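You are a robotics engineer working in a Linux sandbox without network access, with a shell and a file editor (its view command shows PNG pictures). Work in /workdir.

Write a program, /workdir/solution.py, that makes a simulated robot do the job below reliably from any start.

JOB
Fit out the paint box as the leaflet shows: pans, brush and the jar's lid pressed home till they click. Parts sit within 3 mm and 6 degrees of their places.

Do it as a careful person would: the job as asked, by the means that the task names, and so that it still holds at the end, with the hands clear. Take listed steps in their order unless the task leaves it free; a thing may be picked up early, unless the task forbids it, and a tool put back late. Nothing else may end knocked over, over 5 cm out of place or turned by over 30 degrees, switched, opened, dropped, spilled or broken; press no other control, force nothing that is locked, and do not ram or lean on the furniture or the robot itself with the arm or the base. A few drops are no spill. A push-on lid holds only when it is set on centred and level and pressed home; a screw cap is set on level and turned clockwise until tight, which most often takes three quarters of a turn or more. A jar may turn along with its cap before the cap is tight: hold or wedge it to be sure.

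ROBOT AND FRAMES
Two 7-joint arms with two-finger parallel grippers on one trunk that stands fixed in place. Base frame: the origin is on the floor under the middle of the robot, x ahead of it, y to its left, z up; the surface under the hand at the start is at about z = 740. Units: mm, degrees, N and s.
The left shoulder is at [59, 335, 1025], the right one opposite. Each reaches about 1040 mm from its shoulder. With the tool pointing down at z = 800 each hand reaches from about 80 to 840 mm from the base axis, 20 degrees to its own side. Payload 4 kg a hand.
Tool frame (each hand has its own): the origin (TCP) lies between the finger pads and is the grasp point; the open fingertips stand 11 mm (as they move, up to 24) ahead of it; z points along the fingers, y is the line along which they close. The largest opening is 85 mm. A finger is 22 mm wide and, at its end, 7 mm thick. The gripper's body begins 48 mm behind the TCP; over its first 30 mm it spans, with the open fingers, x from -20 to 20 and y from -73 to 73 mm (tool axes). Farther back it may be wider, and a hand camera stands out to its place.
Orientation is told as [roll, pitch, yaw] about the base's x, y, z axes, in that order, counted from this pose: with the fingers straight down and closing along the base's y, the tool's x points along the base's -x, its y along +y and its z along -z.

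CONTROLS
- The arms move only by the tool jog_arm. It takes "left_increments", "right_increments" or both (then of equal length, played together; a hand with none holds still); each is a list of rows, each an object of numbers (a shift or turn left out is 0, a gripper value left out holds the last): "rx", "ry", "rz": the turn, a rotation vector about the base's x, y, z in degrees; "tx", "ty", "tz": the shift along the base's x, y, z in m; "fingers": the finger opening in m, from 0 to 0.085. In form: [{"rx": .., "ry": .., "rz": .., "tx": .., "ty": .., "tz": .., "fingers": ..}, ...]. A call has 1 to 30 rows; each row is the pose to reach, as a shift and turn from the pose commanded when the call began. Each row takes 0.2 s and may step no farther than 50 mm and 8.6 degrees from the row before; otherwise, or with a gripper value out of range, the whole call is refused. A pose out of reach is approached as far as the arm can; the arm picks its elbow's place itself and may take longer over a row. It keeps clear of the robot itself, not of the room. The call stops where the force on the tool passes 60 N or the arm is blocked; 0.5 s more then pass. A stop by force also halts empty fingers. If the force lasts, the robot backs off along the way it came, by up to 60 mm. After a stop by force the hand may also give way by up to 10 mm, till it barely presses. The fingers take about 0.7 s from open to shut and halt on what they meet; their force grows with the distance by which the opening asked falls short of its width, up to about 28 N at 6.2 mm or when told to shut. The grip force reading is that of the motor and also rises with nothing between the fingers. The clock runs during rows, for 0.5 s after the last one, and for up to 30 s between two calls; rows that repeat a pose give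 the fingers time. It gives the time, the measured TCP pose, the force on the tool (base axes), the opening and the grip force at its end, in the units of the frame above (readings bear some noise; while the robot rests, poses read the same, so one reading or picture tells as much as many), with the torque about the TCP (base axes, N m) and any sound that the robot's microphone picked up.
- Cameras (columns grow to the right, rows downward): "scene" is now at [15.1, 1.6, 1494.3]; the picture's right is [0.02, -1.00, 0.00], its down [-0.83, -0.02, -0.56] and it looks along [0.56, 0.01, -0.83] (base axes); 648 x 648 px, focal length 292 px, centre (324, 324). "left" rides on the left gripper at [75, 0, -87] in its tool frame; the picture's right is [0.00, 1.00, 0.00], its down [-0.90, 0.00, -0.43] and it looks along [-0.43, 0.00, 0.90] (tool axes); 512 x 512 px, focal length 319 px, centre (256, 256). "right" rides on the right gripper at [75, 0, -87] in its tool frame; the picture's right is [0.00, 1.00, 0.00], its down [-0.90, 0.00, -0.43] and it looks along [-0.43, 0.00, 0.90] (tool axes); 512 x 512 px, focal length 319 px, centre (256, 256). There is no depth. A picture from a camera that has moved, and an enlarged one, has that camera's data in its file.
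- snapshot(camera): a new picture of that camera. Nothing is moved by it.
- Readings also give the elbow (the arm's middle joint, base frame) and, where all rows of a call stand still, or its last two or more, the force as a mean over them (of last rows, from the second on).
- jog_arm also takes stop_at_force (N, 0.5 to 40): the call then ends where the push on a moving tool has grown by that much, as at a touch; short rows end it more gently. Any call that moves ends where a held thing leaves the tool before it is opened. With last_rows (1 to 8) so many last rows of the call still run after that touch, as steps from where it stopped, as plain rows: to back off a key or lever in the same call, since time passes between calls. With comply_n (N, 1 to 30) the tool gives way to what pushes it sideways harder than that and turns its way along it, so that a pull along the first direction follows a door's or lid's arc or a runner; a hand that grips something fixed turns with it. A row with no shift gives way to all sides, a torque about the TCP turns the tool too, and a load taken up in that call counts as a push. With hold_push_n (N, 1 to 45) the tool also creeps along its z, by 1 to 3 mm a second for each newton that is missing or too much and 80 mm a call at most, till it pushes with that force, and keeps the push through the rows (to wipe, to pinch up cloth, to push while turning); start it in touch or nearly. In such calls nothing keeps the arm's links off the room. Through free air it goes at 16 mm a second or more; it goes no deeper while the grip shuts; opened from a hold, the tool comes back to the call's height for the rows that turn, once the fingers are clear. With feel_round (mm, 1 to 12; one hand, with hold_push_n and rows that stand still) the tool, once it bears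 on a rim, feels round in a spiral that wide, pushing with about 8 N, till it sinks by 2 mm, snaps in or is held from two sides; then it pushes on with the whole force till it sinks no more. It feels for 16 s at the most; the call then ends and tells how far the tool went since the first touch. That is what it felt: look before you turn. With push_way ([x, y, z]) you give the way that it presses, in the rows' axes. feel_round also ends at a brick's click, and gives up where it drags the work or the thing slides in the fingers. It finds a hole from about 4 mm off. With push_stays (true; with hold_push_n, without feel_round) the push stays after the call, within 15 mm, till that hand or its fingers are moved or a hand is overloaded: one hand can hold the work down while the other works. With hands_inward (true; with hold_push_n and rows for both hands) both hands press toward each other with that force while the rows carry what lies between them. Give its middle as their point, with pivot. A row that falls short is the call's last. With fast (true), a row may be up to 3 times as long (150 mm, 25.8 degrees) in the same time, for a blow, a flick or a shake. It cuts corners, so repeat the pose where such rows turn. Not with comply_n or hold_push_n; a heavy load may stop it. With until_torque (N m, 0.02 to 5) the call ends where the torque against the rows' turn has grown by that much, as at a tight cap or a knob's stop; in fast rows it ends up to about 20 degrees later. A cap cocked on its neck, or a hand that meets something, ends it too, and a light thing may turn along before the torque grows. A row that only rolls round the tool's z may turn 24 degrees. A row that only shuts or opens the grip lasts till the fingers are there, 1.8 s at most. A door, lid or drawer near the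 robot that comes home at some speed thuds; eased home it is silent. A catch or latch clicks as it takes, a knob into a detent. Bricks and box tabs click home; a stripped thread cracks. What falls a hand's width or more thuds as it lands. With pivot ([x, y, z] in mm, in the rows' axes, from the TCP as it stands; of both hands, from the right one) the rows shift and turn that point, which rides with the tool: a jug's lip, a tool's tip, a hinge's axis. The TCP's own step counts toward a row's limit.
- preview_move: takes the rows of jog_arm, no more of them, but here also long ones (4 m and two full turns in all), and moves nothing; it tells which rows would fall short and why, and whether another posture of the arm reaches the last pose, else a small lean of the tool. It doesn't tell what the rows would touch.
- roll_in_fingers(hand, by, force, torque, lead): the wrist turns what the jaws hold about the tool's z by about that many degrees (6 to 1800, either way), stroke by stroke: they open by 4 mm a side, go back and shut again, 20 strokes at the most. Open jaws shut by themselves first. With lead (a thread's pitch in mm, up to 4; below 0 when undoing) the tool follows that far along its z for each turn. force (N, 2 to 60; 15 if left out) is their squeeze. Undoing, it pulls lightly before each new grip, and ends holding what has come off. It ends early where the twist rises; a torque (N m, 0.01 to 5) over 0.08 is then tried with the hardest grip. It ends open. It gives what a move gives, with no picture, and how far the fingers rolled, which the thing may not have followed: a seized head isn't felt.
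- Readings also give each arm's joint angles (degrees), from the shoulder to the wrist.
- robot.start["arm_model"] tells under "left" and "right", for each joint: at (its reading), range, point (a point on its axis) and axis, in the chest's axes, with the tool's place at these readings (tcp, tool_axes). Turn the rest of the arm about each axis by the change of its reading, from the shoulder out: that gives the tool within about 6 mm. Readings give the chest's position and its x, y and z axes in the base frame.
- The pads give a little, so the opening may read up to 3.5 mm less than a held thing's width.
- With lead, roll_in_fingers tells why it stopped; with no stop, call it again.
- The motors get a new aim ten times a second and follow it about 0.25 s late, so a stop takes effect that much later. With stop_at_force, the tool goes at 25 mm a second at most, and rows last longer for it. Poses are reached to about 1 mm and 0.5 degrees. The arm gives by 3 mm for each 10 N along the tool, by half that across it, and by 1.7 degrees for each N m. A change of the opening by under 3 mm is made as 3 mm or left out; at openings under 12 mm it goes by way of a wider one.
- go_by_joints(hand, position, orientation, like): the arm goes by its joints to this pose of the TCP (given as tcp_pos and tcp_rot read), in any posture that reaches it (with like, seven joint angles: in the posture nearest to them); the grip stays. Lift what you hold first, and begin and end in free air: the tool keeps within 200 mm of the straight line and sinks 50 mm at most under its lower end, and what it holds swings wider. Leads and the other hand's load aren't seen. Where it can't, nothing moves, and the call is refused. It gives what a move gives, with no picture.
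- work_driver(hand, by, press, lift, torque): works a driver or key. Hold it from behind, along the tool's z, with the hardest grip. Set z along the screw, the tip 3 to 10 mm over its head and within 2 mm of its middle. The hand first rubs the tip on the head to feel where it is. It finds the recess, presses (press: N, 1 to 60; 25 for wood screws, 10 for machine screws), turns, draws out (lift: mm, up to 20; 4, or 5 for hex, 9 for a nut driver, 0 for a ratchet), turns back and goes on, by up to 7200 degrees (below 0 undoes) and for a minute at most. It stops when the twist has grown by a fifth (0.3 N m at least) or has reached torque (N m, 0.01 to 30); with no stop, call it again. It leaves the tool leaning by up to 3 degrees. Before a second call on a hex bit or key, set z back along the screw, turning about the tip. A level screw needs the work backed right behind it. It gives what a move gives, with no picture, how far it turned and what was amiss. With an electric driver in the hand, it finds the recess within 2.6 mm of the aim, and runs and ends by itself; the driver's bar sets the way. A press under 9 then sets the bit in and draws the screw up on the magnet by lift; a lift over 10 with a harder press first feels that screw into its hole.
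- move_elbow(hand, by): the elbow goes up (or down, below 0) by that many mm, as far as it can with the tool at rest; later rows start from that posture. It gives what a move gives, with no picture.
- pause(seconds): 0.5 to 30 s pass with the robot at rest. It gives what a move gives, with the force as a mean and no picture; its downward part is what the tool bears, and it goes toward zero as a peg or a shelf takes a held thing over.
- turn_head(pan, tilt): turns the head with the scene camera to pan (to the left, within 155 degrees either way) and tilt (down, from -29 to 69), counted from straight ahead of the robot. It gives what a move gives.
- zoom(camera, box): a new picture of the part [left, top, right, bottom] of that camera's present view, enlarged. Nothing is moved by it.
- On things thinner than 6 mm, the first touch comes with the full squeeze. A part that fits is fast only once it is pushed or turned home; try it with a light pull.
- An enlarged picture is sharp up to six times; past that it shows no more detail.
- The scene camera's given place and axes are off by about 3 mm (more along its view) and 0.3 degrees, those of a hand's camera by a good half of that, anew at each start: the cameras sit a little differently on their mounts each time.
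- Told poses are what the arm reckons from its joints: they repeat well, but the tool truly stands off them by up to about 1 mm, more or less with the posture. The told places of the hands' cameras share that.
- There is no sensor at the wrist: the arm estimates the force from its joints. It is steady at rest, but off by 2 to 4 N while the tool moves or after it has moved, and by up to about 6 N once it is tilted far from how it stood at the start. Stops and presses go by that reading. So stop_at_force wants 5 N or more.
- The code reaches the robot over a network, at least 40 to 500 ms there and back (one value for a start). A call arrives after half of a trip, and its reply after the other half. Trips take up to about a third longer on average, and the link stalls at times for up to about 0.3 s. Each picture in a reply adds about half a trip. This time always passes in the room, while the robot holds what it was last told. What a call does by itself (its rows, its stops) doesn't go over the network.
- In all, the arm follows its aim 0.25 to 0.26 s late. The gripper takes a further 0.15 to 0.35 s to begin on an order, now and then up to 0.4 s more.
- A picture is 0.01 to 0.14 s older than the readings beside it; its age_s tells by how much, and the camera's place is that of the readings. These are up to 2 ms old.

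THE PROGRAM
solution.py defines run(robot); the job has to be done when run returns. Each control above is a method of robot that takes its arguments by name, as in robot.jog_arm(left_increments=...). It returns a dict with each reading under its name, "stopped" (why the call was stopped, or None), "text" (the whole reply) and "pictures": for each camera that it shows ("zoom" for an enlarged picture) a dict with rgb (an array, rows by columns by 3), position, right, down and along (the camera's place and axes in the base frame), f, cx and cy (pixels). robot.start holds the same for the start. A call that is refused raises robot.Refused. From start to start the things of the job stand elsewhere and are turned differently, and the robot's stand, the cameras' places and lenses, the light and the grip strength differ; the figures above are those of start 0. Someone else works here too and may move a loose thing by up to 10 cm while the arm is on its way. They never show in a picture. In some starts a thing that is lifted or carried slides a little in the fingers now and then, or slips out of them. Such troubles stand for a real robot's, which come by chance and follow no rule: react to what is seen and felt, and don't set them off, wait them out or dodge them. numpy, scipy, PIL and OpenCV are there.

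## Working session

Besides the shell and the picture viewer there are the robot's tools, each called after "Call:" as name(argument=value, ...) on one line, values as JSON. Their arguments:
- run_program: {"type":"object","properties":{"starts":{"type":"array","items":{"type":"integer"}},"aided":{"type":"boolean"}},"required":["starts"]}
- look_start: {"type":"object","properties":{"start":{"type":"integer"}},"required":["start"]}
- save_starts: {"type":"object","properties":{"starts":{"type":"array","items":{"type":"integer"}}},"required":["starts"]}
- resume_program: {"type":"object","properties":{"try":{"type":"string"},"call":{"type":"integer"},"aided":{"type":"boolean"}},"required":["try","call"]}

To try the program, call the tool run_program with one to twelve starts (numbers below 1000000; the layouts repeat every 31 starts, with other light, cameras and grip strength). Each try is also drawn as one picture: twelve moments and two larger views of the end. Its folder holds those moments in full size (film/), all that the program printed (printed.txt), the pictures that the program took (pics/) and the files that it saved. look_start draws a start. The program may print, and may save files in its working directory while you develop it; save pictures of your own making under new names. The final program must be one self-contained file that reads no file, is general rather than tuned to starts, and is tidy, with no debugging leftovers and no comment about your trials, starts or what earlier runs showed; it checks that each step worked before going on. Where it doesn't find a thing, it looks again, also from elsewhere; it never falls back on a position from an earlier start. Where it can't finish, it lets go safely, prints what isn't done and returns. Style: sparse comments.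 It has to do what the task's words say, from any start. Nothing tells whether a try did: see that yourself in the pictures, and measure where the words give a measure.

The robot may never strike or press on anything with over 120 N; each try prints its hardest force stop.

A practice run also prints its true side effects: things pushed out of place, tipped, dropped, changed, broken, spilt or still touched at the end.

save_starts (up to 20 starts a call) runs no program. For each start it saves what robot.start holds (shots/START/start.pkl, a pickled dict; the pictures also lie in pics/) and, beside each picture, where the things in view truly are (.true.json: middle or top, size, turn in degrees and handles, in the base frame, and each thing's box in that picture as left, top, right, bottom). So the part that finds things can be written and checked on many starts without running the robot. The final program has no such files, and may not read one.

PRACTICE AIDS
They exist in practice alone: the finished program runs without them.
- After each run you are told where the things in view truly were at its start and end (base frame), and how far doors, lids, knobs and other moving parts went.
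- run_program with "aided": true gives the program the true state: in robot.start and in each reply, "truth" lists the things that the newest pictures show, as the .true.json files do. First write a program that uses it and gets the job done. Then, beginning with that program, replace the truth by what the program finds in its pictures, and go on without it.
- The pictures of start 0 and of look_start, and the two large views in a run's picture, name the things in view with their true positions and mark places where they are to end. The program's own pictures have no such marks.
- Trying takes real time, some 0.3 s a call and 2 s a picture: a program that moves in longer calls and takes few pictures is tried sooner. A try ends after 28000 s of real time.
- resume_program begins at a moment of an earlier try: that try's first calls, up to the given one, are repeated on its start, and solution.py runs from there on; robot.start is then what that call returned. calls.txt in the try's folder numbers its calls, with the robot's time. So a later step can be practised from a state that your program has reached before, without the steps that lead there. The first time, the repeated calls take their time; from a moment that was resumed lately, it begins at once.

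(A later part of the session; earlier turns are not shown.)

Call:
run_program(starts=[121,123,124,125,126,127,128,129,130,145,150,151])

```text
start 121: the program ran to its end; ended at 4530 s after 847 calls; force stops 0; side effects: none; picture: runs/031_start121/film.png
truly, at the start (base frame, mm): mixing dish middle [589.0, -308.0, 754.0], turned -87.0 degrees; water jar middle [628.0, -155.0, 765.0], turned -80.0 degrees; paint pan middle [628.0, 261.0, 753.0], turned -96.0 degrees; paint pan middle [755.0, 224.0, 753.0], turned 82.0 degrees; paint pan middle [713.0, 401.0, 753.0], turned 99.0 degrees; paint pan middle [753.0, 344.0, 753.0], turned -54.0 degrees; paint pan middle [621.0, 340.0, 753.0], turned -178.0 degrees; paint pan middle [526.0, 479.0, 747.0], turned 151.0 degrees; paint pan middle [789.0, 416.0, 752.0], turned -144.0 degrees; paint pan middle [481.0, 149.0, 753.0], turned 9.0 degrees; jar lid middle [684.0, -325.0, 751.0], turned -93.0 degrees; travel brush middle [537.0, -200.0, 758.0], turned -90.0 degrees; paint parts board middle [623.0, 60.0, 749.0], turned -90.0 degrees; paint box middle [643.0, 60.0, 753.0], turned -90.0 degrees
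truly, at the end (base frame, mm): mixing dish middle [586.0, -171.0, 770.0], turned -80.0 degrees; water jar middle [629.0, -155.0, 765.0], turned -80.0 degrees; paint pan middle [686.0, 175.0, 757.0], turned -90.0 degrees; paint pan middle [686.0, 142.0, 757.0], turned 90.0 degrees; paint pan middle [686.0, 109.0, 757.0], turned 90.0 degrees; paint pan middle [686.0, 76.0, 757.0], turned -90.0 degrees; paint pan middle [686.0, 43.0, 757.0], turned 90.0 degrees; paint pan middle [686.0, 10.0, 757.0], turned 90.0 degrees; paint pan middle [686.0, -23.0, 757.0], turned 90.0 degrees; paint pan middle [686.0, -56.0, 757.0], turned 90.0 degrees; jar lid middle [684.0, -325.0, 751.0], turned -93.0 degrees; travel brush middle [587.0, 97.0, 758.0], turned -90.0 degrees; teal stitched napkin middle [586.0, 652.0, 741.0], its own corners [[718.0, 530.0, 741.0], [709.0, 774.0, 742.0], [463.0, 768.0, 741.0], [471.0, 524.0, 743.0]], 100% lying open
pan 7: pan 7 isn't between the fingers as it should be
mixing dish: the part slipped out of the fingers
mixing dish: mixing dish isn't found
mixing dish: mixing dish isn't found
mixing dish: mixing dish isn't found
mixing dish: mixing dish isn't found
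mixing dish: mixing dish isn't found
mixing dish: mixing dish isn't found
mixing dish: mixing dish isn't found
mixing dish can't be fitted
mixing dish: mixing dish isn't found
mixing dish: mixing dish isn't found
mixing dish: mixing dish isn't found
mixing dish: mixing dish isn't found
mixing dish: mixing dish isn't found
mixing dish: mixing dish isn't found
mixing dish: mixing dish isn't found
mixing dish: mixing dish isn't found
mixing dish can't be fitted
mixing dish: mixing dish isn't found
mixing dish: mixing dish isn't found
mixing dish: mixing dish isn't found
mixing dish: mixing dish isn't found
mixing dish: mixing dish isn't found
mixing dish: mixing dish isn't found
mixing dish: mixing dish isn't found
mixing dish: mixing dish isn't found
mixing dish can't be fitted
Not done: mixing dish, jar, lid
calls 847 t 4530.1

start 123: the program ran to its end; ended at 4825 s after 837 calls; force stops 0; side effects: none; picture: runs/031_start123/film.png
truly, at the start (base frame, mm): mixing dish middle [580.0, -526.0, 748.0], turned 9.0 degrees; water jar middle [628.0, -305.0, 765.0], turned -80.0 degrees; paint pan middle [628.0, 111.0, 753.0], turned -96.0 degrees; paint pan middle [756.0, 51.0, 753.0], turned -172.0 degrees; paint pan middle [670.0, 342.0, 747.0], turned 140.0 degrees; paint pan middle [744.0, 279.0, 753.0], turned -47.0 degrees; paint pan middle [704.0, 155.0, 753.0], turned -53.0 degrees; paint pan middle [529.0, 120.0, 753.0], turned 110.0 degrees; paint pan middle [779.0, 195.0, 753.0], turned -38.0 degrees; paint pan middle [495.0, -65.0, 753.0], turned 38.0 degrees; jar lid middle [591.0, -411.0, 752.0], turned 118.0 degrees; travel brush middle [537.0, -350.0, 758.0], turned -90.0 degrees; paint parts board middle [623.0,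 -90.0, 749.0], turned -90.0 degrees; paint box middle [643.0, -90.0, 753.0], turned -90.0 degrees; paint box leaflet middle [893.0, -90.0, 873.0], turned -90.0 degrees
truly, at the end (base frame, mm): mixing dish middle [606.0, -361.0, 767.0], turned 23.0 degrees; water jar middle [628.0, -302.0, 765.0], turned -77.0 degrees; paint pan middle [685.0, 26.0, 757.0], turned -90.0 degrees; paint pan middle [685.0, -7.0, 757.0], turned 90.0 degrees; paint pan middle [685.0, -40.0, 757.0], turned 90.0 degrees; paint pan middle [686.0, -73.0, 757.0], turned -90.0 degrees; paint pan middle [686.0, -106.0, 757.0], turned -90.0 degrees; paint pan middle [686.0, -139.0, 757.0], turned 90.0 degrees; paint pan middle [686.0, -172.0, 757.0], turned -90.0 degrees; paint pan middle [686.0, -205.0, 757.0], turned 90.0 degrees; jar lid middle [593.0, -413.0, 752.0], turned 119.0 degrees; travel brush middle [586.0, -52.0, 758.0], turned -90.0 degrees; teal stitched napkin middle [586.0, 502.0, 741.0], its own corners [[718.0, 381.0, 741.0], [709.0, 625.0, 742.0], [462.0, 618.0, 741.0], [471.0, 374.0, 743.0]], 100% lying open
pan 1: pan 1 isn't where it was
mixing dish: the part slipped out of the fingers
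mixing dish: the part slipped out of the fingers
mixing dish: mixing dish isn't found
mixing dish: mixing dish isn't found
mixing dish: mixing dish isn't found
mixing dish: mixing dish isn't found
mixing dish: mixing dish isn't found
mixing dish: mixing dish isn't found
mixing dish can't be fitted
mixing dish: mixing dish isn't found
mixing dish: mixing dish isn't found
mixing dish: mixing dish isn't found
mixing dish: mixing dish isn't found
mixing dish: mixing dish isn't found
mixing dish: mixing dish isn't found
mixing dish: mixing dish isn't found
mixing dish: mixing dish isn't found
mixing dish can't be fitted
mixing dish: mixing dish isn't found
mixing dish: mixing dish isn't found
mixing dish: mixing dish isn't found
mixing dish: mixing dish isn't found
mixing dish: mixing dish isn't found
mixing dish: mixing dish isn't found
mixing dish: mixing dish isn't found
mixing dish: mixing dish isn't found
mixing dish can't be fitted
Not done: mixing dish, jar, lid
calls 837 t 4824.5

start 124: the program ran to its end; ended at 604 s after 256 calls; force stops 0; side effects: none; picture: runs/031_start124/film.png
truly, at the start (base frame, mm): mixing dish middle [732.0, -421.0, 754.0], turned 19.0 degrees; water jar middle [647.0, -308.0, 765.0], turned -80.0 degrees; paint pan middle [626.0, 125.0, 753.0], turned -87.0 degrees; paint pan middle [756.0, 78.0, 753.0], turned 64.0 degrees; paint pan middle [583.0, 338.0, 747.0], turned 168.0 degrees; paint pan middle [744.0, 299.0, 751.0], turned -164.0 degrees; paint pan middle [595.0, 241.0, 753.0], turned 149.0 degrees; paint pan middle [514.0, -48.0, 753.0], turned -75.0 degrees; paint pan middle [744.0, 172.0, 753.0], turned -12.0 degrees; paint pan middle [473.0, 222.0, 753.0], turned -16.0 degrees;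 jar lid middle [587.0, -427.0, 752.0], turned 31.0 degrees; travel brush middle [537.0, -350.0, 758.0], turned -90.0 degrees; paint parts board middle [623.0, -90.0, 749.0], turned -90.0 degrees; paint box middle [643.0, -90.0, 753.0], turned -90.0 degrees; paint box leaflet middle [893.0, -90.0, 873.0], turned -90.0 degrees
truly, at the end (base frame, mm): mixing dish middle [627.0, -27.0, 758.0], turned 90.0 degrees; water jar middle [617.0, -183.0, 769.0], turned 0.0 degrees; paint pan middle [685.0, 27.0, 757.0], turned -90.0 degrees; paint pan middle [685.0, -6.0, 757.0], turned 90.0 degrees; paint pan middle [685.0, -39.0, 757.0], turned 90.0 degrees; paint pan middle [685.0, -72.0, 757.0], turned 90.0 degrees; paint pan middle [685.0, -105.0, 757.0], turned 90.0 degrees; paint pan middle [685.0, -138.0, 757.0], turned -90.0 degrees; paint pan middle [685.0, -171.0, 757.0], turned -90.0 degrees; paint pan middle [685.0, -204.0, 757.0], turned -90.0 degrees; jar lid middle [617.0, -183.0, 787.0], turned 106.0 degrees; travel brush middle [586.0, -51.0, 758.0], turned -91.0 degrees; teal stitched napkin middle [586.0, 502.0, 741.0], its own corners [[718.0, 381.0, 741.0], [709.0, 625.0, 742.0], [462.0, 618.0, 741.0], [471.0, 374.0, 743.0]], 100% lying open
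pan 7: pan 7 isn't where it was
The paint box is fitted out.
calls 256 t 602.7

start 125: the program ran to its end; ended at 440 s after 236 calls; force stops 0; side effects: none; picture: runs/031_start125/film.png
truly, at the start (base frame, mm): mixing dish middle [726.0, -340.0, 754.0], turned 160.0 degrees; water jar middle [617.0, -246.0, 765.0], turned 12.0 degrees; paint pan middle [750.0, 35.0, 753.0], turned 3.0 degrees; paint pan middle [723.0, 137.0, 753.0], turned 33.0 degrees; paint pan middle [524.0, 9.0, 753.0], turned -24.0 degrees; paint pan middle [746.0, 311.0, 753.0], turned 171.0 degrees; paint pan middle [670.0, 346.0, 752.0], turned 50.0 degrees; paint pan middle [485.0, 144.0, 753.0], turned -105.0 degrees; paint pan middle [718.0, 223.0, 753.0], turned -83.0 degrees; paint pan middle [491.0, 204.0, 753.0], turned 3.0 degrees; jar lid middle [600.0, -303.0, 752.0], turned -84.0 degrees; travel brush middle [537.0, -300.0, 758.0], turned -90.0 degrees; paint parts board middle [623.0, -40.0, 749.0], turned -90.0 degrees; paint box middle [643.0, -40.0, 753.0], turned -90.0 degrees; teal stitched napkin middle [586.0, 552.0, 741.0], its own corners [[718.0, 431.0, 741.0], [709.0, 675.0, 742.0], [462.0, 668.0, 741.0], [471.0, 424.0, 743.0]], 100% lying open
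truly, at the end (base frame, mm): mixing dish middle [628.0, 22.0, 758.0], turned -90.0 degrees; water jar middle [618.0, -135.0, 769.0], turned 0.0 degrees; paint pan middle [686.0, 75.0, 757.0], turned -90.0 degrees; paint pan middle [686.0, 42.0, 757.0], turned 90.0 degrees; paint pan middle [686.0, 9.0, 757.0], turned -90.0 degrees; paint pan middle [686.0, -24.0, 757.0], turned 90.0 degrees; paint pan middle [686.0, -57.0, 757.0], turned -90.0 degrees; paint pan middle [686.0, -90.0, 757.0], turned -90.0 degrees; paint pan middle [686.0, -123.0, 757.0], turned -90.0 degrees; paint pan middle [686.0, -156.0, 757.0], turned -90.0 degrees; jar lid middle [618.0, -135.0, 787.0], turned -54.0 degrees; travel brush middle [587.0, -2.0, 758.0], turned -90.0 degrees; teal stitched napkin middle [586.0, 552.0, 741.0], its own corners [[718.0, 431.0, 741.0], [709.0, 675.0, 742.0], [462.0, 668.0, 741.0], [471.0, 424.0, 743.0]], 100% lying open
The paint box is fitted out.
calls 236 t 440.0

start 126: the program ran to its end; ended at 571 s after 272 calls; force stops 0; side effects: none; picture: runs/031_start126/film.png
truly, at the start (base frame, mm): mixing dish middle [760.0, -370.0, 754.0], turned -87.0 degrees; water jar middle [636.0, -255.0, 765.0], turned -84.0 degrees; paint pan middle [654.0, 164.0, 753.0], turned 178.0 degrees; paint pan middle [718.0, 161.0, 753.0], turned -96.0 degrees; paint pan middle [488.0, 385.0, 747.0], turned 179.0 degrees; paint pan middle [718.0, 285.0, 753.0], turned -90.0 degrees; paint pan middle [624.0, 395.0, 747.0], turned 47.0 degrees; paint pan middle [470.0, 218.0, 753.0], turned 73.0 degrees; paint pan middle [738.0, 221.0, 753.0], turned 134.0 degrees; paint pan middle [481.0, 329.0, 753.0], turned 81.0 degrees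; jar lid middle [674.0, -346.0, 752.0], turned 120.0 degrees; travel brush middle [537.0, -300.0, 758.0], turned -90.0 degrees; paint parts board middle [623.0, -40.0, 749.0], turned -90.0 degrees; paint box middle [643.0, -40.0, 753.0], turned -90.0 degrees; teal stitched napkin middle [586.0, 552.0, 741.0], its own corners [[718.0, 431.0, 741.0], [709.0, 675.0, 742.0], [462.0, 668.0, 741.0], [471.0, 424.0, 743.0]], 100% lying open; paint box leaflet middle [893.0, -40.0, 873.0], turned -90.0 degrees
truly, at the end (base frame, mm): mixing dish middle [628.0, 22.0, 758.0], turned -90.0 degrees; water jar middle [618.0, -135.0, 769.0], turned 0.0 degrees; paint pan middle [686.0, 75.0, 757.0], turned 90.0 degrees; paint pan middle [686.0, 42.0, 757.0], turned -90.0 degrees; paint pan middle [686.0, 9.0, 757.0], turned 90.0 degrees; paint pan middle [686.0, -24.0, 757.0], turned -90.0 degrees; paint pan middle [686.0, -57.0, 757.0], turned -90.0 degrees; paint pan middle [686.0, -90.0, 757.0], turned 90.0 degrees; paint pan middle [686.0, -123.0, 757.0], turned 90.0 degrees; paint pan middle [686.0, -156.0, 757.0], turned 90.0 degrees; jar lid middle [618.0, -135.0, 787.0], turned -121.0 degrees; travel brush middle [587.0, -2.0, 758.0], turned -90.0 degrees; teal stitched napkin middle [586.0, 552.0, 741.0], its own corners [[718.0, 431.0, 741.0], [709.0, 675.0, 742.0], [462.0, 668.0, 741.0], [471.0, 424.0, 743.0]], 100% lying open
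pan 4: the part slipped out of the fingers
pan 4: pan 4 isn't between the fingers as it should be
pan 4: pan 4 isn't between the fingers as it should be
The paint box is fitted out.
calls 272 t 570.9

start 127: the program ran to its end; ended at 440 s after 236 calls; force stops 0; side effects: none; picture: runs/031_start127/film.png
truly, at the start (base frame, mm): mixing dish middle [774.0, -232.0, 754.0], turned 45.0 degrees; water jar middle [667.0, -142.0, 765.0], turned -98.0 degrees; paint pan middle [628.0, 261.0, 753.0], turned -96.0 degrees; paint pan middle [756.0, 204.0, 753.0], turned -85.0 degrees; paint pan middle [606.0, 495.0, 747.0], turned -123.0 degrees; paint pan middle [736.0, 445.0, 752.0], turned 29.0 degrees; paint pan middle [660.0, 361.0, 753.0], turned 16.0 degrees; paint pan middle [491.0, 40.0, 753.0], turned -26.0 degrees; paint pan middle [746.0, 332.0, 753.0], turned 37.0 degrees; paint pan middle [493.0, 269.0, 753.0], turned -110.0 degrees; jar lid middle [651.0, -293.0, 752.0], turned -126.0 degrees; travel brush middle [537.0, -200.0, 758.0], turned -90.0 degrees; paint parts board middle [623.0, 60.0, 749.0], turned -90.0 degrees; paint box middle [643.0, 60.0, 753.0], turned -90.0 degrees; teal stitched napkin middle [586.0, 652.0, 741.0], its own corners [[718.0, 531.0, 741.0], [709.0, 775.0, 742.0], [462.0, 768.0, 741.0], [471.0, 524.0, 743.0]], 100% lying open
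truly, at the end (base frame, mm): mixing dish middle [628.0, 122.0, 758.0], turned 90.0 degrees; water jar middle [618.0, -35.0, 769.0], turned -90.0 degrees; paint pan middle [686.0, 175.0, 757.0], turned -90.0 degrees; paint pan middle [686.0, 142.0, 757.0], turned -90.0 degrees; paint pan middle [686.0, 109.0, 757.0], turned 90.0 degrees; paint pan middle [686.0, 76.0, 757.0], turned -90.0 degrees; paint pan middle [686.0, 43.0, 757.0], turned -90.0 degrees; paint pan middle [686.0, 10.0, 757.0], turned -90.0 degrees; paint pan middle [686.0, -23.0, 757.0], turned -90.0 degrees; paint pan middle [686.0, -56.0, 757.0], turned -90.0 degrees; jar lid middle [618.0, -35.0, 787.0], turned -52.0 degrees; travel brush middle [587.0, 98.0, 758.0], turned -90.0 degrees; teal stitched napkin middle [586.0, 652.0, 741.0], its own corners [[718.0, 531.0, 741.0], [709.0, 775.0, 742.0], [462.0, 768.0, 741.0], [471.0, 524.0, 743.0]], 100% lying open
The paint box is fitted out.
calls 236 t 440.2

start 128: the program ran to its end; ended at 411 s after 227 calls; force stops 0; side effects: none; picture: runs/031_start128/film.png
truly, at the start (base frame, mm): mixing dish middle [728.0, -286.0, 754.0], turned -59.0 degrees; water jar middle [645.0, -150.0, 765.0], turned 19.0 degrees; paint pan middle [628.0, 261.0, 753.0], turned -96.0 degrees; paint pan middle [698.0, 262.0, 753.0], turned 17.0 degrees; paint pan middle [576.0, 312.0, 753.0], turned -116.0 degrees; paint pan middle [755.0, 401.0, 753.0], turned -115.0 degrees; paint pan middle [475.0, 306.0, 753.0], turned -135.0 degrees; paint pan middle [477.0, 381.0, 753.0], turned 23.0 degrees; paint pan middle [752.0, 288.0, 753.0], turned -157.0 degrees; paint pan middle [507.0, 99.0, 753.0], turned 170.0 degrees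; jar lid middle [632.0, -309.0, 752.0], turned 63.0 degrees; travel brush middle [537.0, -200.0, 758.0], turned -90.0 degrees; paint parts board middle [623.0, 60.0, 749.0], turned -90.0 degrees; paint box middle [643.0, 60.0, 753.0], turned -90.0 degrees
truly, at the end (base frame, mm): mixing dish middle [628.0, 123.0, 758.0], turned -90.0 degrees; water jar middle [618.0, -34.0, 769.0], turned 90.0 degrees; paint pan middle [685.0, 176.0, 757.0], turned -90.0 degrees; paint pan middle [685.0, 143.0, 757.0], turned -90.0 degrees; paint pan middle [685.0, 110.0, 757.0], turned -90.0 degrees; paint pan middle [685.0, 77.0, 757.0], turned -90.0 degrees; paint pan middle [686.0, 44.0, 757.0], turned -90.0 degrees; paint pan middle [686.0, 11.0, 757.0], turned -90.0 degrees; paint pan middle [686.0, -22.0, 757.0], turned 90.0 degrees; paint pan middle [686.0, -55.0, 757.0], turned 90.0 degrees; jar lid middle [618.0, -34.0, 787.0], turned -175.0 degrees; travel brush middle [586.0, 98.0, 758.0], turned -90.0 degrees; teal stitched napkin middle [586.0, 652.0, 741.0], its own corners [[718.0, 530.0, 741.0], [709.0, 774.0, 742.0], [463.0, 768.0, 741.0], [471.0, 524.0, 743.0]], 100% lying open
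The paint box is fitted out.
calls 227 t 410.8

start 129: the program ran to its end; ended at 490 s after 265 calls; force stops 0; side effects: none; picture: runs/031_start129/film.png
truly, at the start (base frame, mm): mixing dish middle [728.0, -362.0, 754.0], turned 22.0 degrees; water jar middle [756.0, -138.0, 765.0], turned -167.0 degrees; paint pan middle [651.0, 133.0, 753.0], turned 82.0 degrees; paint pan middle [757.0, 12.0, 753.0], turned 30.0 degrees; paint pan middle [693.0, 338.0, 753.0], turned 43.0 degrees; paint pan middle [718.0, 285.0, 753.0], turned -90.0 degrees; paint pan middle [572.0, 391.0, 747.0], turned -138.0 degrees; paint pan middle [488.0, 37.0, 753.0], turned -93.0 degrees; paint pan middle [776.0, 210.0, 753.0], turned 160.0 degrees; paint pan middle [506.0, 146.0, 753.0], turned -166.0 degrees; jar lid middle [610.0, -270.0, 752.0], turned -67.0 degrees; travel brush middle [537.0, -300.0, 758.0], turned -90.0 degrees; paint parts board middle [623.0, -40.0, 749.0], turned -90.0 degrees; paint box middle [643.0, -40.0, 753.0], turned -90.0 degrees
truly, at the end (base frame, mm): mixing dish middle [627.0, 21.0, 758.0], turned 90.0 degrees; water jar middle [618.0, -135.0, 769.0], turned -91.0 degrees; paint pan middle [685.0, 75.0, 757.0], turned 90.0 degrees; paint pan middle [685.0, 42.0, 757.0], turned -89.0 degrees; paint pan middle [685.0, 9.0, 757.0], turned -90.0 degrees; paint pan middle [685.0, -24.0, 757.0], turned -89.0 degrees; paint pan middle [685.0, -57.0, 757.0], turned 90.0 degrees; paint pan middle [686.0, -90.0, 757.0], turned -90.0 degrees; paint pan middle [686.0, -123.0, 757.0], turned 90.0 degrees; paint pan middle [686.0, -156.0, 757.0], turned -90.0 degrees; jar lid middle [618.0, -135.0, 787.0], turned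 -37.0 degrees; travel brush middle [586.0, -3.0, 758.0], turned -90.0 degrees; teal stitched napkin middle [586.0, 552.0, 741.0], its own corners [[718.0, 430.0, 741.0], [709.0, 674.0, 742.0], [463.0, 668.0, 741.0], [471.0, 424.0, 743.0]], 100% lying open
pan 2: pan 2 isn't between the fingers as it should be
mixing dish: the part slipped out of the fingers
The paint box is fitted out.
calls 265 t 489.7

start 130: the program ran to its end; ended at 466 s after 257 calls; force stops 0; side effects: none; picture: runs/031_start130/film.png
truly, at the start (base frame, mm): mixing dish middle [785.0, -346.0, 754.0], turned 118.0 degrees; water jar middle [611.0, -242.0, 765.0], turned -20.0 degrees; paint pan middle [616.0, 148.0, 753.0], turned -74.0 degrees; paint pan middle [760.0, 65.0, 753.0], turned 165.0 degrees; paint pan middle [708.0, 192.0, 753.0], turned 81.0 degrees; paint pan middle [794.0, 255.0, 751.0], turned 38.0 degrees; paint pan middle [687.0, 354.0, 751.0], turned -115.0 degrees; paint pan middle [526.0, 102.0, 753.0], turned -135.0 degrees; paint pan middle [782.0, 356.0, 751.0], turned -143.0 degrees; paint pan middle [476.0, 12.0, 753.0], turned -77.0 degrees; jar lid middle [595.0, -344.0, 752.0], turned 93.0 degrees; travel brush middle [537.0, -300.0, 758.0], turned -90.0 degrees; paint parts board middle [623.0, -40.0, 749.0], turned -90.0 degrees; paint box middle [643.0, -40.0, 753.0], turned -90.0 degrees; teal stitched napkin middle [586.0, 552.0, 741.0], its own corners [[718.0, 431.0, 741.0], [709.0, 675.0, 742.0], [462.0, 668.0, 741.0], [471.0, 424.0, 743.0]], 100% lying open
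truly, at the end (base frame, mm): mixing dish middle [627.0, 23.0, 758.0], turned -90.0 degrees; water jar middle [617.0, -135.0, 769.0], turned 90.0 degrees; paint pan middle [685.0, 76.0, 757.0], turned -90.0 degrees; paint pan middle [685.0, 43.0, 757.0], turned 90.0 degrees; paint pan middle [685.0, 10.0, 757.0], turned 90.0 degrees; paint pan middle [685.0, -23.0, 757.0], turned -91.0 degrees; paint pan middle [685.0, -56.0, 757.0], turned -90.0 degrees; paint pan middle [685.0, -89.0, 757.0], turned -90.0 degrees; paint pan middle [685.0, -122.0, 757.0], turned 90.0 degrees; paint pan middle [685.0, -155.0, 757.0], turned -90.0 degrees; jar lid middle [617.0, -135.0, 787.0], turned -148.0 degrees; travel brush middle [586.0, -2.0, 758.0], turned -90.0 degrees; teal stitched napkin middle [586.0, 552.0, 741.0], its own corners [[718.0, 431.0, 741.0], [709.0, 675.0, 742.0], [462.0, 668.0, 741.0], [471.0, 424.0, 743.0]], 100% lying open
The paint box is fitted out.
calls 257 t 466.1

start 145: the program ran to its end; ended at 580 s after 280 calls; force stops 0; side effects: none; picture: runs/031_start145/film.png
truly, at the start (base frame, mm): mixing dish middle [797.0, -250.0, 752.0], turned 76.0 degrees; water jar middle [614.0, -119.0, 765.0], turned -12.0 degrees; paint pan middle [634.0, 245.0, 753.0], turned 42.0 degrees; paint pan middle [765.0, 167.0, 753.0], turned -168.0 degrees; paint pan middle [524.0, 169.0, 753.0], turned -42.0 degrees; paint pan middle [791.0, 352.0, 752.0], turned -101.0 degrees; paint pan middle [502.0, 233.0, 753.0], turned 121.0 degrees; paint pan middle [486.0, 452.0, 751.0], turned 110.0 degrees; paint pan middle [768.0, 434.0, 753.0], turned 55.0 degrees; paint pan middle [541.0, 365.0, 753.0], turned 83.0 degrees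; jar lid middle [644.0, -302.0, 752.0], turned -97.0 degrees; travel brush middle [537.0, -200.0, 758.0], turned -90.0 degrees; paint parts board middle [623.0, 60.0, 749.0], turned -90.0 degrees; paint box middle [643.0, 60.0, 753.0], turned -90.0 degrees; teal stitched napkin middle [586.0, 652.0, 741.0], its own corners [[718.0, 530.0, 741.0], [709.0, 774.0, 742.0], [463.0, 768.0, 741.0], [471.0, 524.0, 743.0]], 100% lying open; paint box leaflet middle [893.0, 60.0, 873.0], turned -90.0 degrees
truly, at the end (base frame, mm): mixing dish middle [628.0, 121.0, 758.0], turned 90.0 degrees; water jar middle [618.0, -36.0, 769.0], turned 0.0 degrees; paint pan middle [686.0, 175.0, 757.0], turned 91.0 degrees; paint pan middle [686.0, 142.0, 757.0], turned 90.0 degrees; paint pan middle [686.0, 109.0, 757.0], turned -90.0 degrees; paint pan middle [686.0, 76.0, 757.0], turned 90.0 degrees; paint pan middle [686.0, 43.0, 757.0], turned 90.0 degrees; paint pan middle [686.0, 10.0, 757.0], turned 90.0 degrees; paint pan middle [686.0, -23.0, 757.0], turned -90.0 degrees; paint pan middle [686.0, -56.0, 757.0], turned 90.0 degrees; jar lid middle [618.0, -36.0, 787.0], turned -127.0 degrees; travel brush middle [587.0, 97.0, 758.0], turned -90.0 degrees; teal stitched napkin middle [586.0, 652.0, 741.0], its own corners [[718.0, 530.0, 741.0], [709.0, 774.0, 742.0], [463.0, 768.0, 741.0], [471.0, 524.0, 743.0]], 100% lying open
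pan 4: the part slipped out of the fingers
mixing dish: the fingers met something above mixing dish
The paint box is fitted out.
calls 280 t 580.0

start 150: the program ran to its end; ended at 607 s after 280 calls; force stops 0; side effects: none; picture: runs/031_start150/film.png
truly, at the start (base frame, mm): mixing dish middle [735.0, -297.0, 754.0], turned 12.0 degrees; water jar middle [688.0, -175.0, 765.0], turned -86.0 degrees; paint pan middle [702.0, 222.0, 753.0], turned 70.0 degrees; paint pan middle [803.0, 139.0, 753.0], turned -76.0 degrees; paint pan middle [580.0, 125.0, 753.0], turned 160.0 degrees; paint pan middle [814.0, 404.0, 751.0], turned 50.0 degrees; paint pan middle [564.0, 276.0, 753.0], turned 126.0 degrees; paint pan middle [536.0, 376.0, 753.0], turned 13.0 degrees; paint pan middle [768.0, 273.0, 753.0], turned -83.0 degrees; paint pan middle [660.0, 347.0, 753.0], turned 99.0 degrees; jar lid middle [697.0, -384.0, 750.0], turned -168.0 degrees; travel brush middle [587.0, -250.0, 758.0], turned -90.0 degrees; paint parts board middle [673.0, 10.0, 749.0], turned -90.0 degrees; paint box middle [693.0, 10.0, 753.0], turned -90.0 degrees; teal stitched napkin middle [636.0, 602.0, 741.0], its own corners [[768.0, 480.0, 741.0], [759.0, 724.0, 742.0], [513.0, 718.0, 741.0], [521.0, 474.0, 743.0]], 100% lying open
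truly, at the end (base frame, mm): mixing dish middle [678.0, 72.0, 758.0], turned 90.0 degrees; water jar middle [668.0, -85.0, 769.0], turned 0.0 degrees; paint pan middle [736.0, 125.0, 757.0], turned 90.0 degrees; paint pan middle [736.0, 92.0, 757.0], turned -90.0 degrees; paint pan middle [736.0, 59.0, 757.0], turned 90.0 degrees; paint pan middle [736.0, 26.0, 757.0], turned -90.0 degrees; paint pan middle [736.0, -7.0, 757.0], turned 90.0 degrees; paint pan middle [736.0, -40.0, 757.0], turned -90.0 degrees; paint pan middle [736.0, -73.0, 757.0], turned -90.0 degrees; paint pan middle [736.0, -106.0, 757.0], turned 90.0 degrees; jar lid middle [668.0, -85.0, 787.0], turned -63.0 degrees; travel brush middle [637.0, 48.0, 758.0], turned -90.0 degrees; teal stitched napkin middle [636.0, 602.0, 741.0], its own corners [[768.0, 480.0, 741.0], [759.0, 724.0, 742.0], [513.0, 718.0, 741.0], [521.0, 474.0, 743.0]], 100% lying open
The paint box is fitted out.
calls 280 t 606.6

start 151: the program ran to its end; ended at 389 s after 229 calls; force stops 0; side effects: none; picture: runs/031_start151/film.png
truly, at the start (base frame, mm): mixing dish middle [637.0, -330.0, 753.0], turned -154.0 degrees; water jar middle [722.0, -128.0, 765.0], turned -116.0 degrees; paint pan middle [608.0, 265.0, 753.0], turned 159.0 degrees; paint pan middle [757.0, 234.0, 753.0], turned 115.0 degrees; paint pan middle [466.0, 398.0, 753.0], turned -106.0 degrees; paint pan middle [734.0, 432.0, 753.0], turned -112.0 degrees; paint pan middle [506.0, 293.0, 753.0], turned -22.0 degrees; paint pan middle [630.0, 369.0, 753.0], turned -167.0 degrees; paint pan middle [749.0, 322.0, 753.0], turned 172.0 degrees; paint pan middle [494.0, 99.0, 753.0], turned 170.0 degrees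; jar lid middle [618.0, -184.0, 752.0], turned -165.0 degrees; travel brush middle [537.0, -200.0, 758.0], turned -90.0 degrees; paint parts board middle [623.0, 60.0, 749.0], turned -90.0 degrees; paint box middle [643.0, 60.0, 753.0], turned -90.0 degrees; teal stitched napkin middle [586.0, 652.0, 741.0], its own corners [[718.0, 531.0, 741.0], [709.0, 775.0, 742.0], [462.0, 768.0, 741.0], [471.0, 524.0, 743.0]], 100% lying open
truly, at the end (base frame, mm): mixing dish middle [628.0, 123.0, 758.0], turned -90.0 degrees; water jar middle [617.0, -35.0, 769.0], turned -90.0 degrees; paint pan middle [685.0, 176.0, 757.0], turned 90.0 degrees; paint pan middle [685.0, 143.0, 757.0], turned 90.0 degrees; paint pan middle [685.0, 110.0, 757.0], turned -89.0 degrees; paint pan middle [685.0, 77.0, 757.0], turned -90.0 degrees; paint pan middle [685.0, 44.0, 757.0], turned -90.0 degrees; paint pan middle [685.0, 11.0, 757.0], turned 90.0 degrees; paint pan middle [686.0, -22.0, 757.0], turned 90.0 degrees; paint pan middle [686.0, -55.0, 757.0], turned 90.0 degrees; jar lid middle [617.0, -35.0, 787.0], turned -76.0 degrees; travel brush middle [586.0, 98.0, 758.0], turned -90.0 degrees; teal stitched napkin middle [586.0, 652.0, 741.0], its own corners [[718.0, 531.0, 741.0], [709.0, 775.0, 742.0], [462.0, 768.0, 741.0], [471.0, 524.0, 743.0]], 100% lying open
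mixing dish: mixing dish isn't where it was
The paint box is fitted out.
calls 229 t 389.2
```

```bash
cd /workdir; for s in 121 123 129; do echo == $s; awk '/^approach \[.mixing/{f=1} f' runs/031_start$s/log.txt | cut -c1-200 | grep -v "find_part pan\|find_part !! pan" | head -${N:-48}; done
```

```text
== 121
approach ['mixing dish']
  #187 t330 r n12  [589.5, -306.6, 892.7] [0.3, 0.3, -87.3] F [-0.6, -0.5, -0.6] op 10.8  
  #188 snapshot {'camera': 'right'} 
  find_part mixing dish [ 589.42 -308.63  761.43    0.      0.      3.23] s0.38 1.5s
  find_part lid [ 681.8  -322.41  758.15    0.      0.      0.05] s0.32 0.5s
  plan right lean 8.0 tcp [-0.   -2.16 15.41] w48 op64 yaw -87 spot None 0.1s
  #189 t333 r n3  [590.5, -317.4, 820.9] [0.0, 7.7, -86.8] F [0.2, 0.1, -1.0] op 64.0  
  #190 zoom {'camera': 'right', 'box': [115, 105, 396, 386]} 
  fit_closely mixing dish [ 589.35 -308.63  761.25   -0.12   -0.65    3.2 ] q0.90  0.3s
  plan right lean 8.0 tcp [-0.   -2.16 15.41] w48 op64 yaw -87 spot None 0.1s
take ['mixing dish', '']
  #191 t334 r n1  [589.0, -316.1, 811.5] [0.5, 7.6, -86.8] F [0.1, 0.0, 0.5] op 64.0  
  #192 t337 r n9 {'stop_at_force': 10} [588.9, -310.8, 776.2] [0.5, 8.1, -86.7] F [-0.5, -0.1, -0.6] op 64.0  
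  #193 t338 r n1  [589.2, -310.8, 776.5] [0.6, 8.2, -86.7] F [-0.6, -0.1, -0.8] op 48.0  
insert ['right', 'mixing dish']
  #194 t341 r n18  [609.5, -95.1, 821.5] [0.4, 8.0, -88.2] F [0.3, -0.6, -0.5] op 24.8 the held thing left the  
  insert !! the part slipped out of the fingers
recover []
  #195 t342 r n2  [609.0, -102.1, 865.8] [0.5, 8.1, -88.2] F [-0.4, -0.2, -1.6] op 0.0  
approach ['mixing dish']
  #196 t346 r n13  [420.1, -499.8, 950.8] [-0.2, 0.0, -90.1] F [0.3, 1.3, -1.3] op 84.8  
  #197 t351 l n18  [601.4, -85.3, 936.3] [-3.1, 2.6, 91.8] F [1.7, -1.3, 0.5] op 84.8  
  #198 snapshot {'camera': 'left'} 
  find_part !! mixing dish isn't seen
  fit_closely mixing dish [673.12 -27.12 793.78   0.89   4.18   0.4 ] q0.58  4.6s
  fit_closely mixing dish [688.43 -16.51 755.32  -1.58  -2.18  -0.62] q0.62  6.6s
  fit_closely mixing dish [671.11   1.15 800.4    1.65   7.19   0.84] q0.56  4.2s
  fit_closely mixing dish [673.03 -27.27 794.09   0.79   4.37   0.37] q0.59  4.6s
  fit_closely mixing dish [672.52 -27.86 795.75   0.38   5.14   0.23] q0.58  6.2s
  fit_closely mixing dish [687.6   15.82 757.74  -5.79  -4.48  -1.49] q0.58  9.4s
  fit_closely mixing dish [678.38  13.88 786.36   4.27  12.94   2.36] q0.59  5.4s
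  fit_closely mixing dish [638.73 -61.74 791.59  16.57  -8.62  90.16] q0.57  7.8s
  find_outline !! mixing dish isn't seen
  #199 t384 l n9  [585.8, -75.8, 1023.3] [1.2, 7.7, 149.8] F [0.9, -0.1, 1.2] op 84.8  
  #200 snapshot {'camera': 'left'} 
  find_part !! mixing dish isn't seen
  fit_closely mixing dish [677.79 -19.94 807.04   7.12 -11.24   0.78] q0.54  3.7s
  fit_closely mixing dish [679.1   55.9  800.   -12.06  -1.52  -1.92] q0.57  3.9s
  fit_closely mixing dish [686.02 -18.01 765.95  -6.61 -11.1   -0.55] q0.60  6.8s
  fit_closely mixing dish [685.6   11.17 767.99 -13.54  -0.76  -2.23] q0.61  11.1s
  fit_closely mixing dish [685.08 -26.08 770.76  -8.74 -11.17  -0.8 ] q0.56  3.8s
  fit_closely mixing dish [684.74   9.84 772.44 -14.73  -2.19  -2.26] q0.60  5.2s
  fit_closely mixing dish [686.44 -16.49 763.41   4.7  -11.34   0.4 ] q0.57  5.8s
  fit_closely mixing dish [686.2   11.88 764.49 -12.55  -1.05  -2.06] q0.61  8.3s
  find_outline !! mixing dish isn't seen
survey []
  #201 t419 l n18  [419.3, 500.6, 950.2] [0.0, 0.2, 90.2] F [1.5, -0.8, 1.5] op 84.8  
  #202 zoom {'camera': 'scene', 'box': [299, 220, 544, 465]} 
== 123
approach ['mixing dish']
  #197 t373 r n14  [575.5, -519.3, 891.6] [-0.2, 0.1, -172.1] F [0.3, 1.1, -0.9] op 10.9  
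  #198 snapshot {'camera': 'right'} 
  find_part mixing dish [ 580.72 -525.44  759.99    0.      0.     98.9 ] s0.24 0.6s
  plan right lean 0.0 tcp [ 0.    0.   14.09] w48 op64 yaw -171 spot None 0.0s
  #199 t376 r n3  [580.4, -524.3, 819.1] [0.3, -0.2, -171.0] F [0.2, -0.7, -0.6] op 64.5  
  #200 zoom {'camera': 'right', 'box': [128, 107, 394, 373]} 
  fit_closely mixing dish [ 579.77 -526.34  755.06    0.18   -0.01   98.75] q0.80  12.3s
  plan right lean 0.0 tcp [ 0.    0.   14.09] w48 op64 yaw -171 spot None 0.1s
take ['mixing dish', '']
  #201 t382 r n1  [580.5, -526.6, 804.0] [-0.2, 0.0, -171.5] F [0.4, 0.4, -0.4] op 64.5  
  #202 t384 r n9 {'stop_at_force': 10} [579.3, -526.8, 768.2] [-0.2, -0.1, -171.0] F [0.2, 0.2, 0.8] op 64.5  
  #203 t385 r n1  [580.5, -526.1, 769.9] [-0.2, -0.1, -171.4] F [-0.2, -0.4, -0.7] op 64.5  
  #204 t387 r n1  [579.8, -525.8, 770.3] [-0.1, 0.0, -171.4] F [0.5, -0.8, -0.2] op 48.1  
insert ['right', 'mixing dish']
  #205 t389 r n20  [595.2, -366.9, 832.6] [0.2, 0.0, -145.3] F [0.0, -0.6, -0.2] op 19.2 the held thing left the  
  insert !! the part slipped out of the fingers
recover []
approach ['mixing dish']
  #206 t391 r n6  [595.4, -367.2, 948.2] [0.2, 0.1, -145.4] F [1.2, 0.2, -1.4] op 0.0  
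  #207 snapshot {'camera': 'right'} 
  find_part !! mixing dish isn't seen
  fit_closely mixing dish [ 589.73 -415.52  772.66   -4.77    3.06  116.06] q0.95  0.3s
  find_outline mixing dish [ 589.73 -415.52  772.66   -4.77    3.06  116.06] 11.7s
  find_part !! lid isn't seen
  plan right lean 0.0 tcp [ 0.    0.   14.09] w48 op64 yaw -154 spot None 0.1s
  #208 t398 r n4  [587.7, -410.8, 831.3] [4.4, -0.1, -153.8] F [0.2, 0.9, 0.9] op 64.0  
  #209 zoom {'camera': 'right', 'box': [128, 109, 394, 375]} 
  fit_closely mixing dish [ 590.47 -415.81  773.99    0.37   -0.3   116.15] q0.80  7.1s
  plan right lean 0.0 tcp [ 0.    0.   14.09] w48 op64 yaw -154 spot None 0.1s
take ['mixing dish', '']
  #210 t404 r n1  [590.4, -416.1, 823.1] [-0.3, 0.2, -153.6] F [0.5, 1.3, -1.1] op 64.0  
  #211 t406 r n9 {'stop_at_force': 10} [590.7, -415.9, 787.5] [-0.6, -0.3, -154.1] F [1.2, -0.2, 0.1] op 64.0  
  #212 t407 r n1  [590.2, -415.9, 788.9] [-0.4, 0.2, -153.6] F [0.9, -0.4, -0.8] op 64.0  
  #213 t409 r n1  [590.0, -416.0, 788.8] [-0.4, 0.1, -153.6] F [0.6, -0.5, -0.6] op 48.1  
insert ['right', 'mixing dish']
  #214 t411 r n17  [600.7, -302.1, 831.5] [-0.1, 0.3, -135.3] F [1.2, 0.2, 0.0] op 0.0 the held thing left the  
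  insert !! the part slipped out of the fingers
recover []
approach ['mixing dish']
  #215 t413 r n6  [601.1, -302.3, 947.2] [0.1, -0.1, -135.4] F [0.2, 0.2, -0.9] op 0.0  
  #216 snapshot {'camera': 'right'} 
  find_part !! mixing dish isn't seen
  fit_closely mixing dish [ 605.25 -362.57  761.6    19.34   -9.76  110.37] q0.56  5.5s
  fit_closely mixing dish [ 607.46 -358.62  770.73   18.31  -16.96  112.96] q0.59  5.7s
  fit_closely mixing dish [ 592.16 -312.64  776.24    7.34   13.42  104.16] q0.40  8.0s
  find_outline !! mixing dish isn't seen
  #217 t431 r n11  [601.2, -301.1, 1035.8] [0.1, 0.1, -59.8] F [0.2, -0.2, -1.1] op 0.0  
== 129
approach ['mixing dish']
  #204 t388 r n12  [732.2, -363.5, 891.0] [0.0, 0.0, -157.7] F [0.6, -2.6, -0.2] op 10.8  
  #205 snapshot {'camera': 'right'} 
  find_part mixing dish [ 727.99 -362.18  761.63    0.      0.    112.09] s0.29 1.5s
  plan right lean 0.0 tcp [ 0.    0.   14.09] w48 op64 yaw -158 spot None 0.1s
  #206 t391 r n3  [727.9, -361.6, 820.5] [0.0, -0.1, -158.2] F [0.7, -1.7, 1.0] op 64.4  
  #207 zoom {'camera': 'right', 'box': [125, 108, 392, 375]} 
  fit_closely mixing dish [ 728.47 -362.17  762.22    0.1    -0.18  112.09] q0.78  10.6s
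  plan right lean 0.0 tcp [ 0.    0.   14.09] w48 op64 yaw -158 spot None 0.1s
take ['mixing dish', '']
  #208 t396 r n1  [729.1, -362.5, 812.0] [0.0, 0.0, -157.7] F [0.0, -2.7, -1.2] op 64.4  
  #209 t399 r n9 {'stop_at_force': 10} [727.2, -362.5, 775.5] [-0.4, 0.1, -157.7] F [0.4, -3.0, -0.8] op 64.4  
  #210 t400 r n1  [729.3, -361.6, 776.7] [-0.4, 0.1, -158.2] F [0.7, -2.3, -1.4] op 64.4  
  #211 t402 r n1  [729.3, -362.0, 777.4] [-0.2, 0.0, -158.2] F [0.1, -1.7, -0.2] op 48.1  
insert ['right', 'mixing dish']
  #212 t404 r n17  [688.9, -209.0, 813.5] [0.1, 0.3, -130.7] F [-0.8, -2.6, 0.0] op 35.9 the held thing left the  
  insert !! the part slipped out of the fingers
recover []
  #213 t405 r n2  [688.6, -208.8, 859.2] [0.0, 0.3, -130.8] F [0.0, -1.7, -0.9] op 0.0  
approach ['mixing dish']
  #214 t406 r n2  [688.5, -210.5, 928.1] [0.1, 0.3, -130.8] F [-0.8, -2.0, -2.3] op 0.0  
  #215 snapshot {'camera': 'right'} 
  find_part !! mixing dish isn't seen
  fit_closely mixing dish [ 701.79 -271.48  758.01   -9.17    9.59  127.49] q0.83  8.2s
  find_outline mixing dish [ 701.79 -271.48  758.01   -9.17    9.59  127.49] 13.7s
  find_part !! lid isn't seen
  plan right lean 0.0 tcp [ 0.    0.   14.09] w48 op64 yaw -142 spot None 0.1s
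  #216 t416 r n4  [698.9, -260.6, 816.0] [10.0, -4.0, -142.4] F [-0.1, -1.5, 0.8] op 64.4  
  #217 zoom {'camera': 'right', 'box': [125, 108, 391, 374]} 
  fit_closely mixing dish [ 702.91 -270.03  761.63   -0.73    0.57  128.74] q0.80  4.6s
  plan right lean 0.0 tcp [ 0.    0.   14.09] w48 op64 yaw -141 spot None 0.0s
take ['mixing dish', '']
  #218 t422 r n2  [702.3, -268.1, 810.8] [0.7, -0.2, -141.2] F [-0.3, -2.2, -1.4] op 64.4  
  #219 t424 r n9 {'stop_at_force': 10} [702.4, -270.8, 775.1] [0.6, 0.0, -141.2] F [0.5, -3.1, -0.8] op 64.4  
  #220 t425 r n1  [703.5, -270.0, 775.7] [1.1, -0.3, -141.2] F [0.5, -2.7, -1.5] op 64.4  
  #221 t427 r n1  [703.0, -270.6, 775.5] [1.1, -0.3, -141.2] F [-1.1, -2.9, -0.7] op 48.1  
insert ['right', 'mixing dish']
  #222 t430 r n14  [627.3, 21.6, 804.3] [0.0, -0.1, -90.0] F [-0.8, -2.0, -1.6] op 48.1  
  #223 snapshot {'camera': 'right'} 
  fit_box (array([643.79, -40.27, 745.89,  -0.03,   0.01,   0.13]), 0.58) 0.6s
  #224 zoom {'camera': 'right', 'box': [99, 120, 419, 440]} 
  fit_held mixing dish slip [ 1.03 -0.13 -0.75 -0.12  0.11 -0.18] q0.74  1.3s
  #225 t433 r n1  [629.3, 21.1, 789.5] [0.0, -0.1, -90.1] F [0.3, -1.3, -1.2] op 48.1  
  #226 t435 r n13 {'stop_at_force': 7} [627.6, 21.8, 780.0] [0.2, -0.4, -90.1] F [-1.0, -0.8, 1.1] op 48.1 the force on the tool ch 
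  #227 t437 r n1  [627.3, 20.6, 779.9] [-0.3, -0.4, -90.1] F [-0.3, -1.5, 0.8] op 52.4  
  #228 t438 r n3  [627.9, 20.6, 824.5] [-0.3, -0.3, -90.1] F [0.0, -1.0, 0.1] op 52.4  
  #229 snapshot {'camera': 'right'} 
  fit_box (array([642.88, -40.03, 746.  ,   0.01,  -0.01,  -0.2 ]), 0.53) 1.1s
```

View /workdir/runs/031_start121/film.png

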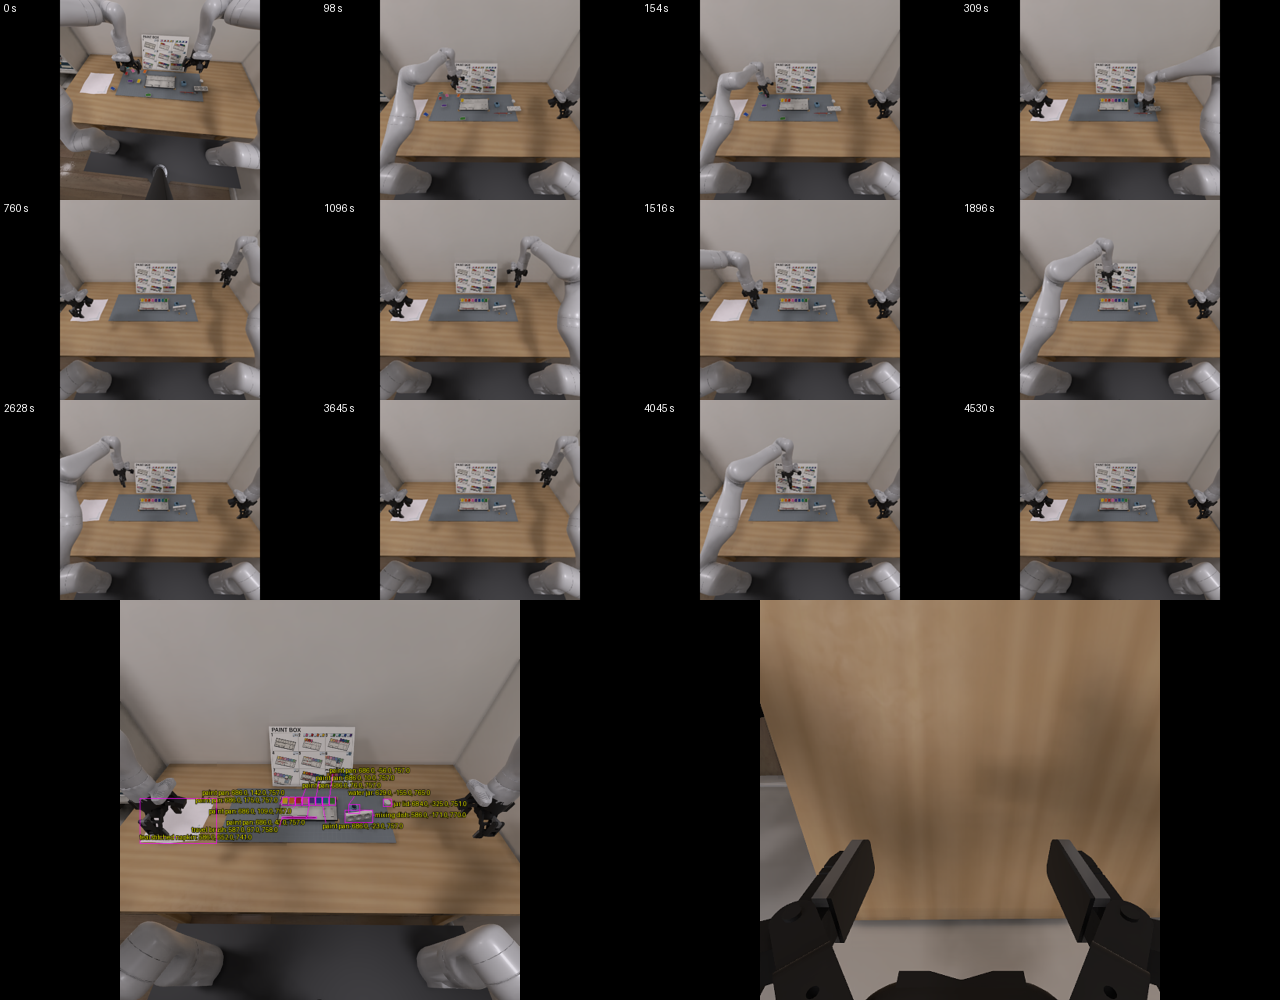

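```bash
cd /workdir && grep -H "slipped" runs/01[5-9]*/printed.txt runs/02[0-3]*/printed.txt runs/028*/printed.txt runs/031*/printed.txt | sed 's/printed.txt//; s/: the part.*//' | tr '\n' ';'; echo; ls -d runs/01[5-9]* runs/02[0-3]* runs/028* runs/031* | wc -l; python3 - <<'E'
from PIL import Image
import glob
ims=[]
for r,ns in (('031_start121',(2,3)),('031_start123',(3,4))):
    calls=[l for l in open(f'/workdir/runs/{r}/calls.txt')]
    P=sorted(glob.glob(f'/workdir/runs/{r}/pics/*.png'),key=lambda f:int(f.split('/')[-1].split('_')[0]))
    print(len(P),[p.split('/')[-1] for p in P[75:100]])
E
```

```text
runs/016_start0/:brush;runs/016_start7/:pan 6;runs/019_start10/:pan 5;runs/019_start10/:pan 7;runs/019_start10/:pan 8;runs/019_start16/:pan 7;runs/019_start8/:pan 8;runs/021_start58/:pan 4;runs/021_start58/:mixing dish;runs/021_start60/:pan 5;runs/022_start101/:mixing dish;runs/022_start105/:pan 1;runs/022_start122/:mixing dish;runs/023_start106/:pan 8;runs/023_start111/:pan 1;runs/023_start114/:pan 4;runs/023_start119/:lid;runs/031_start121/:mixing dish;runs/031_start123/:mixing dish;runs/031_start123/:mixing dish;runs/031_start126/:pan 4;runs/031_start129/:mixing dish;runs/031_start145/:pan 4;
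67
396 ['243_left.png', '245_left.png', '247_left.png', '250_left.png', '252_left.png', '255_right.png', '258_right.png', '260_right.png', '262_right.png', '265_right.png', '267_right.png', '269_zoom.png', '270_zoom.png', '272_left.png', '275_left.png', '277_left.png', '279_left.png', '282_left.png', '284_left.png', '287_right.png', '289_right.png', '292_right.png', '294_right.png', '296_right.png', '299_right.png']
387 ['249_right.png', '252_right.png', '255_zoom.png', '256_zoom.png', '258_left.png', '260_left.png', '263_left.png', '265_left.png', '268_left.png', '270_left.png', '273_right.png', '276_right.png', '278_right.png', '280_right.png', '283_right.png', '285_right.png', '287_zoom.png', '288_zoom.png', '291_left.png', '293_left.png', '295_left.png', '297_left.png', '300_left.png', '302_left.png', '305_right.png']
```

```bash
cd /workdir && python3 - <<'E'
from PIL import Image
import glob
ims=[]
for r,lo in (('031_start121',228),('031_start123',240)):
    P=sorted(glob.glob(f'runs/{r}/pics/*.png'),key=lambda f:int(f.split('/')[-1].split('_')[0]))
    Q=[p for p in P if int(p.split('/')[-1].split('_')[0])>=lo][:4]; print(Q)
    ims+=[Image.open(q).convert('RGB').resize((450,450)) for q in Q]
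W=Image.new('RGB',(1800,900))
for k,i in enumerate(ims): W.paste(i,((k%4)*450,(k//4)*450))
W.save('v/d.png')
E
```

```text
['runs/031_start121/pics/231_left.png', 'runs/031_start121/pics/234_left.png', 'runs/031_start121/pics/237_zoom.png', 'runs/031_start121/pics/238_zoom.png']
['runs/031_start123/pics/242_zoom.png', 'runs/031_start123/pics/249_right.png', 'runs/031_start123/pics/252_right.png', 'runs/031_start123/pics/255_zoom.png']
```

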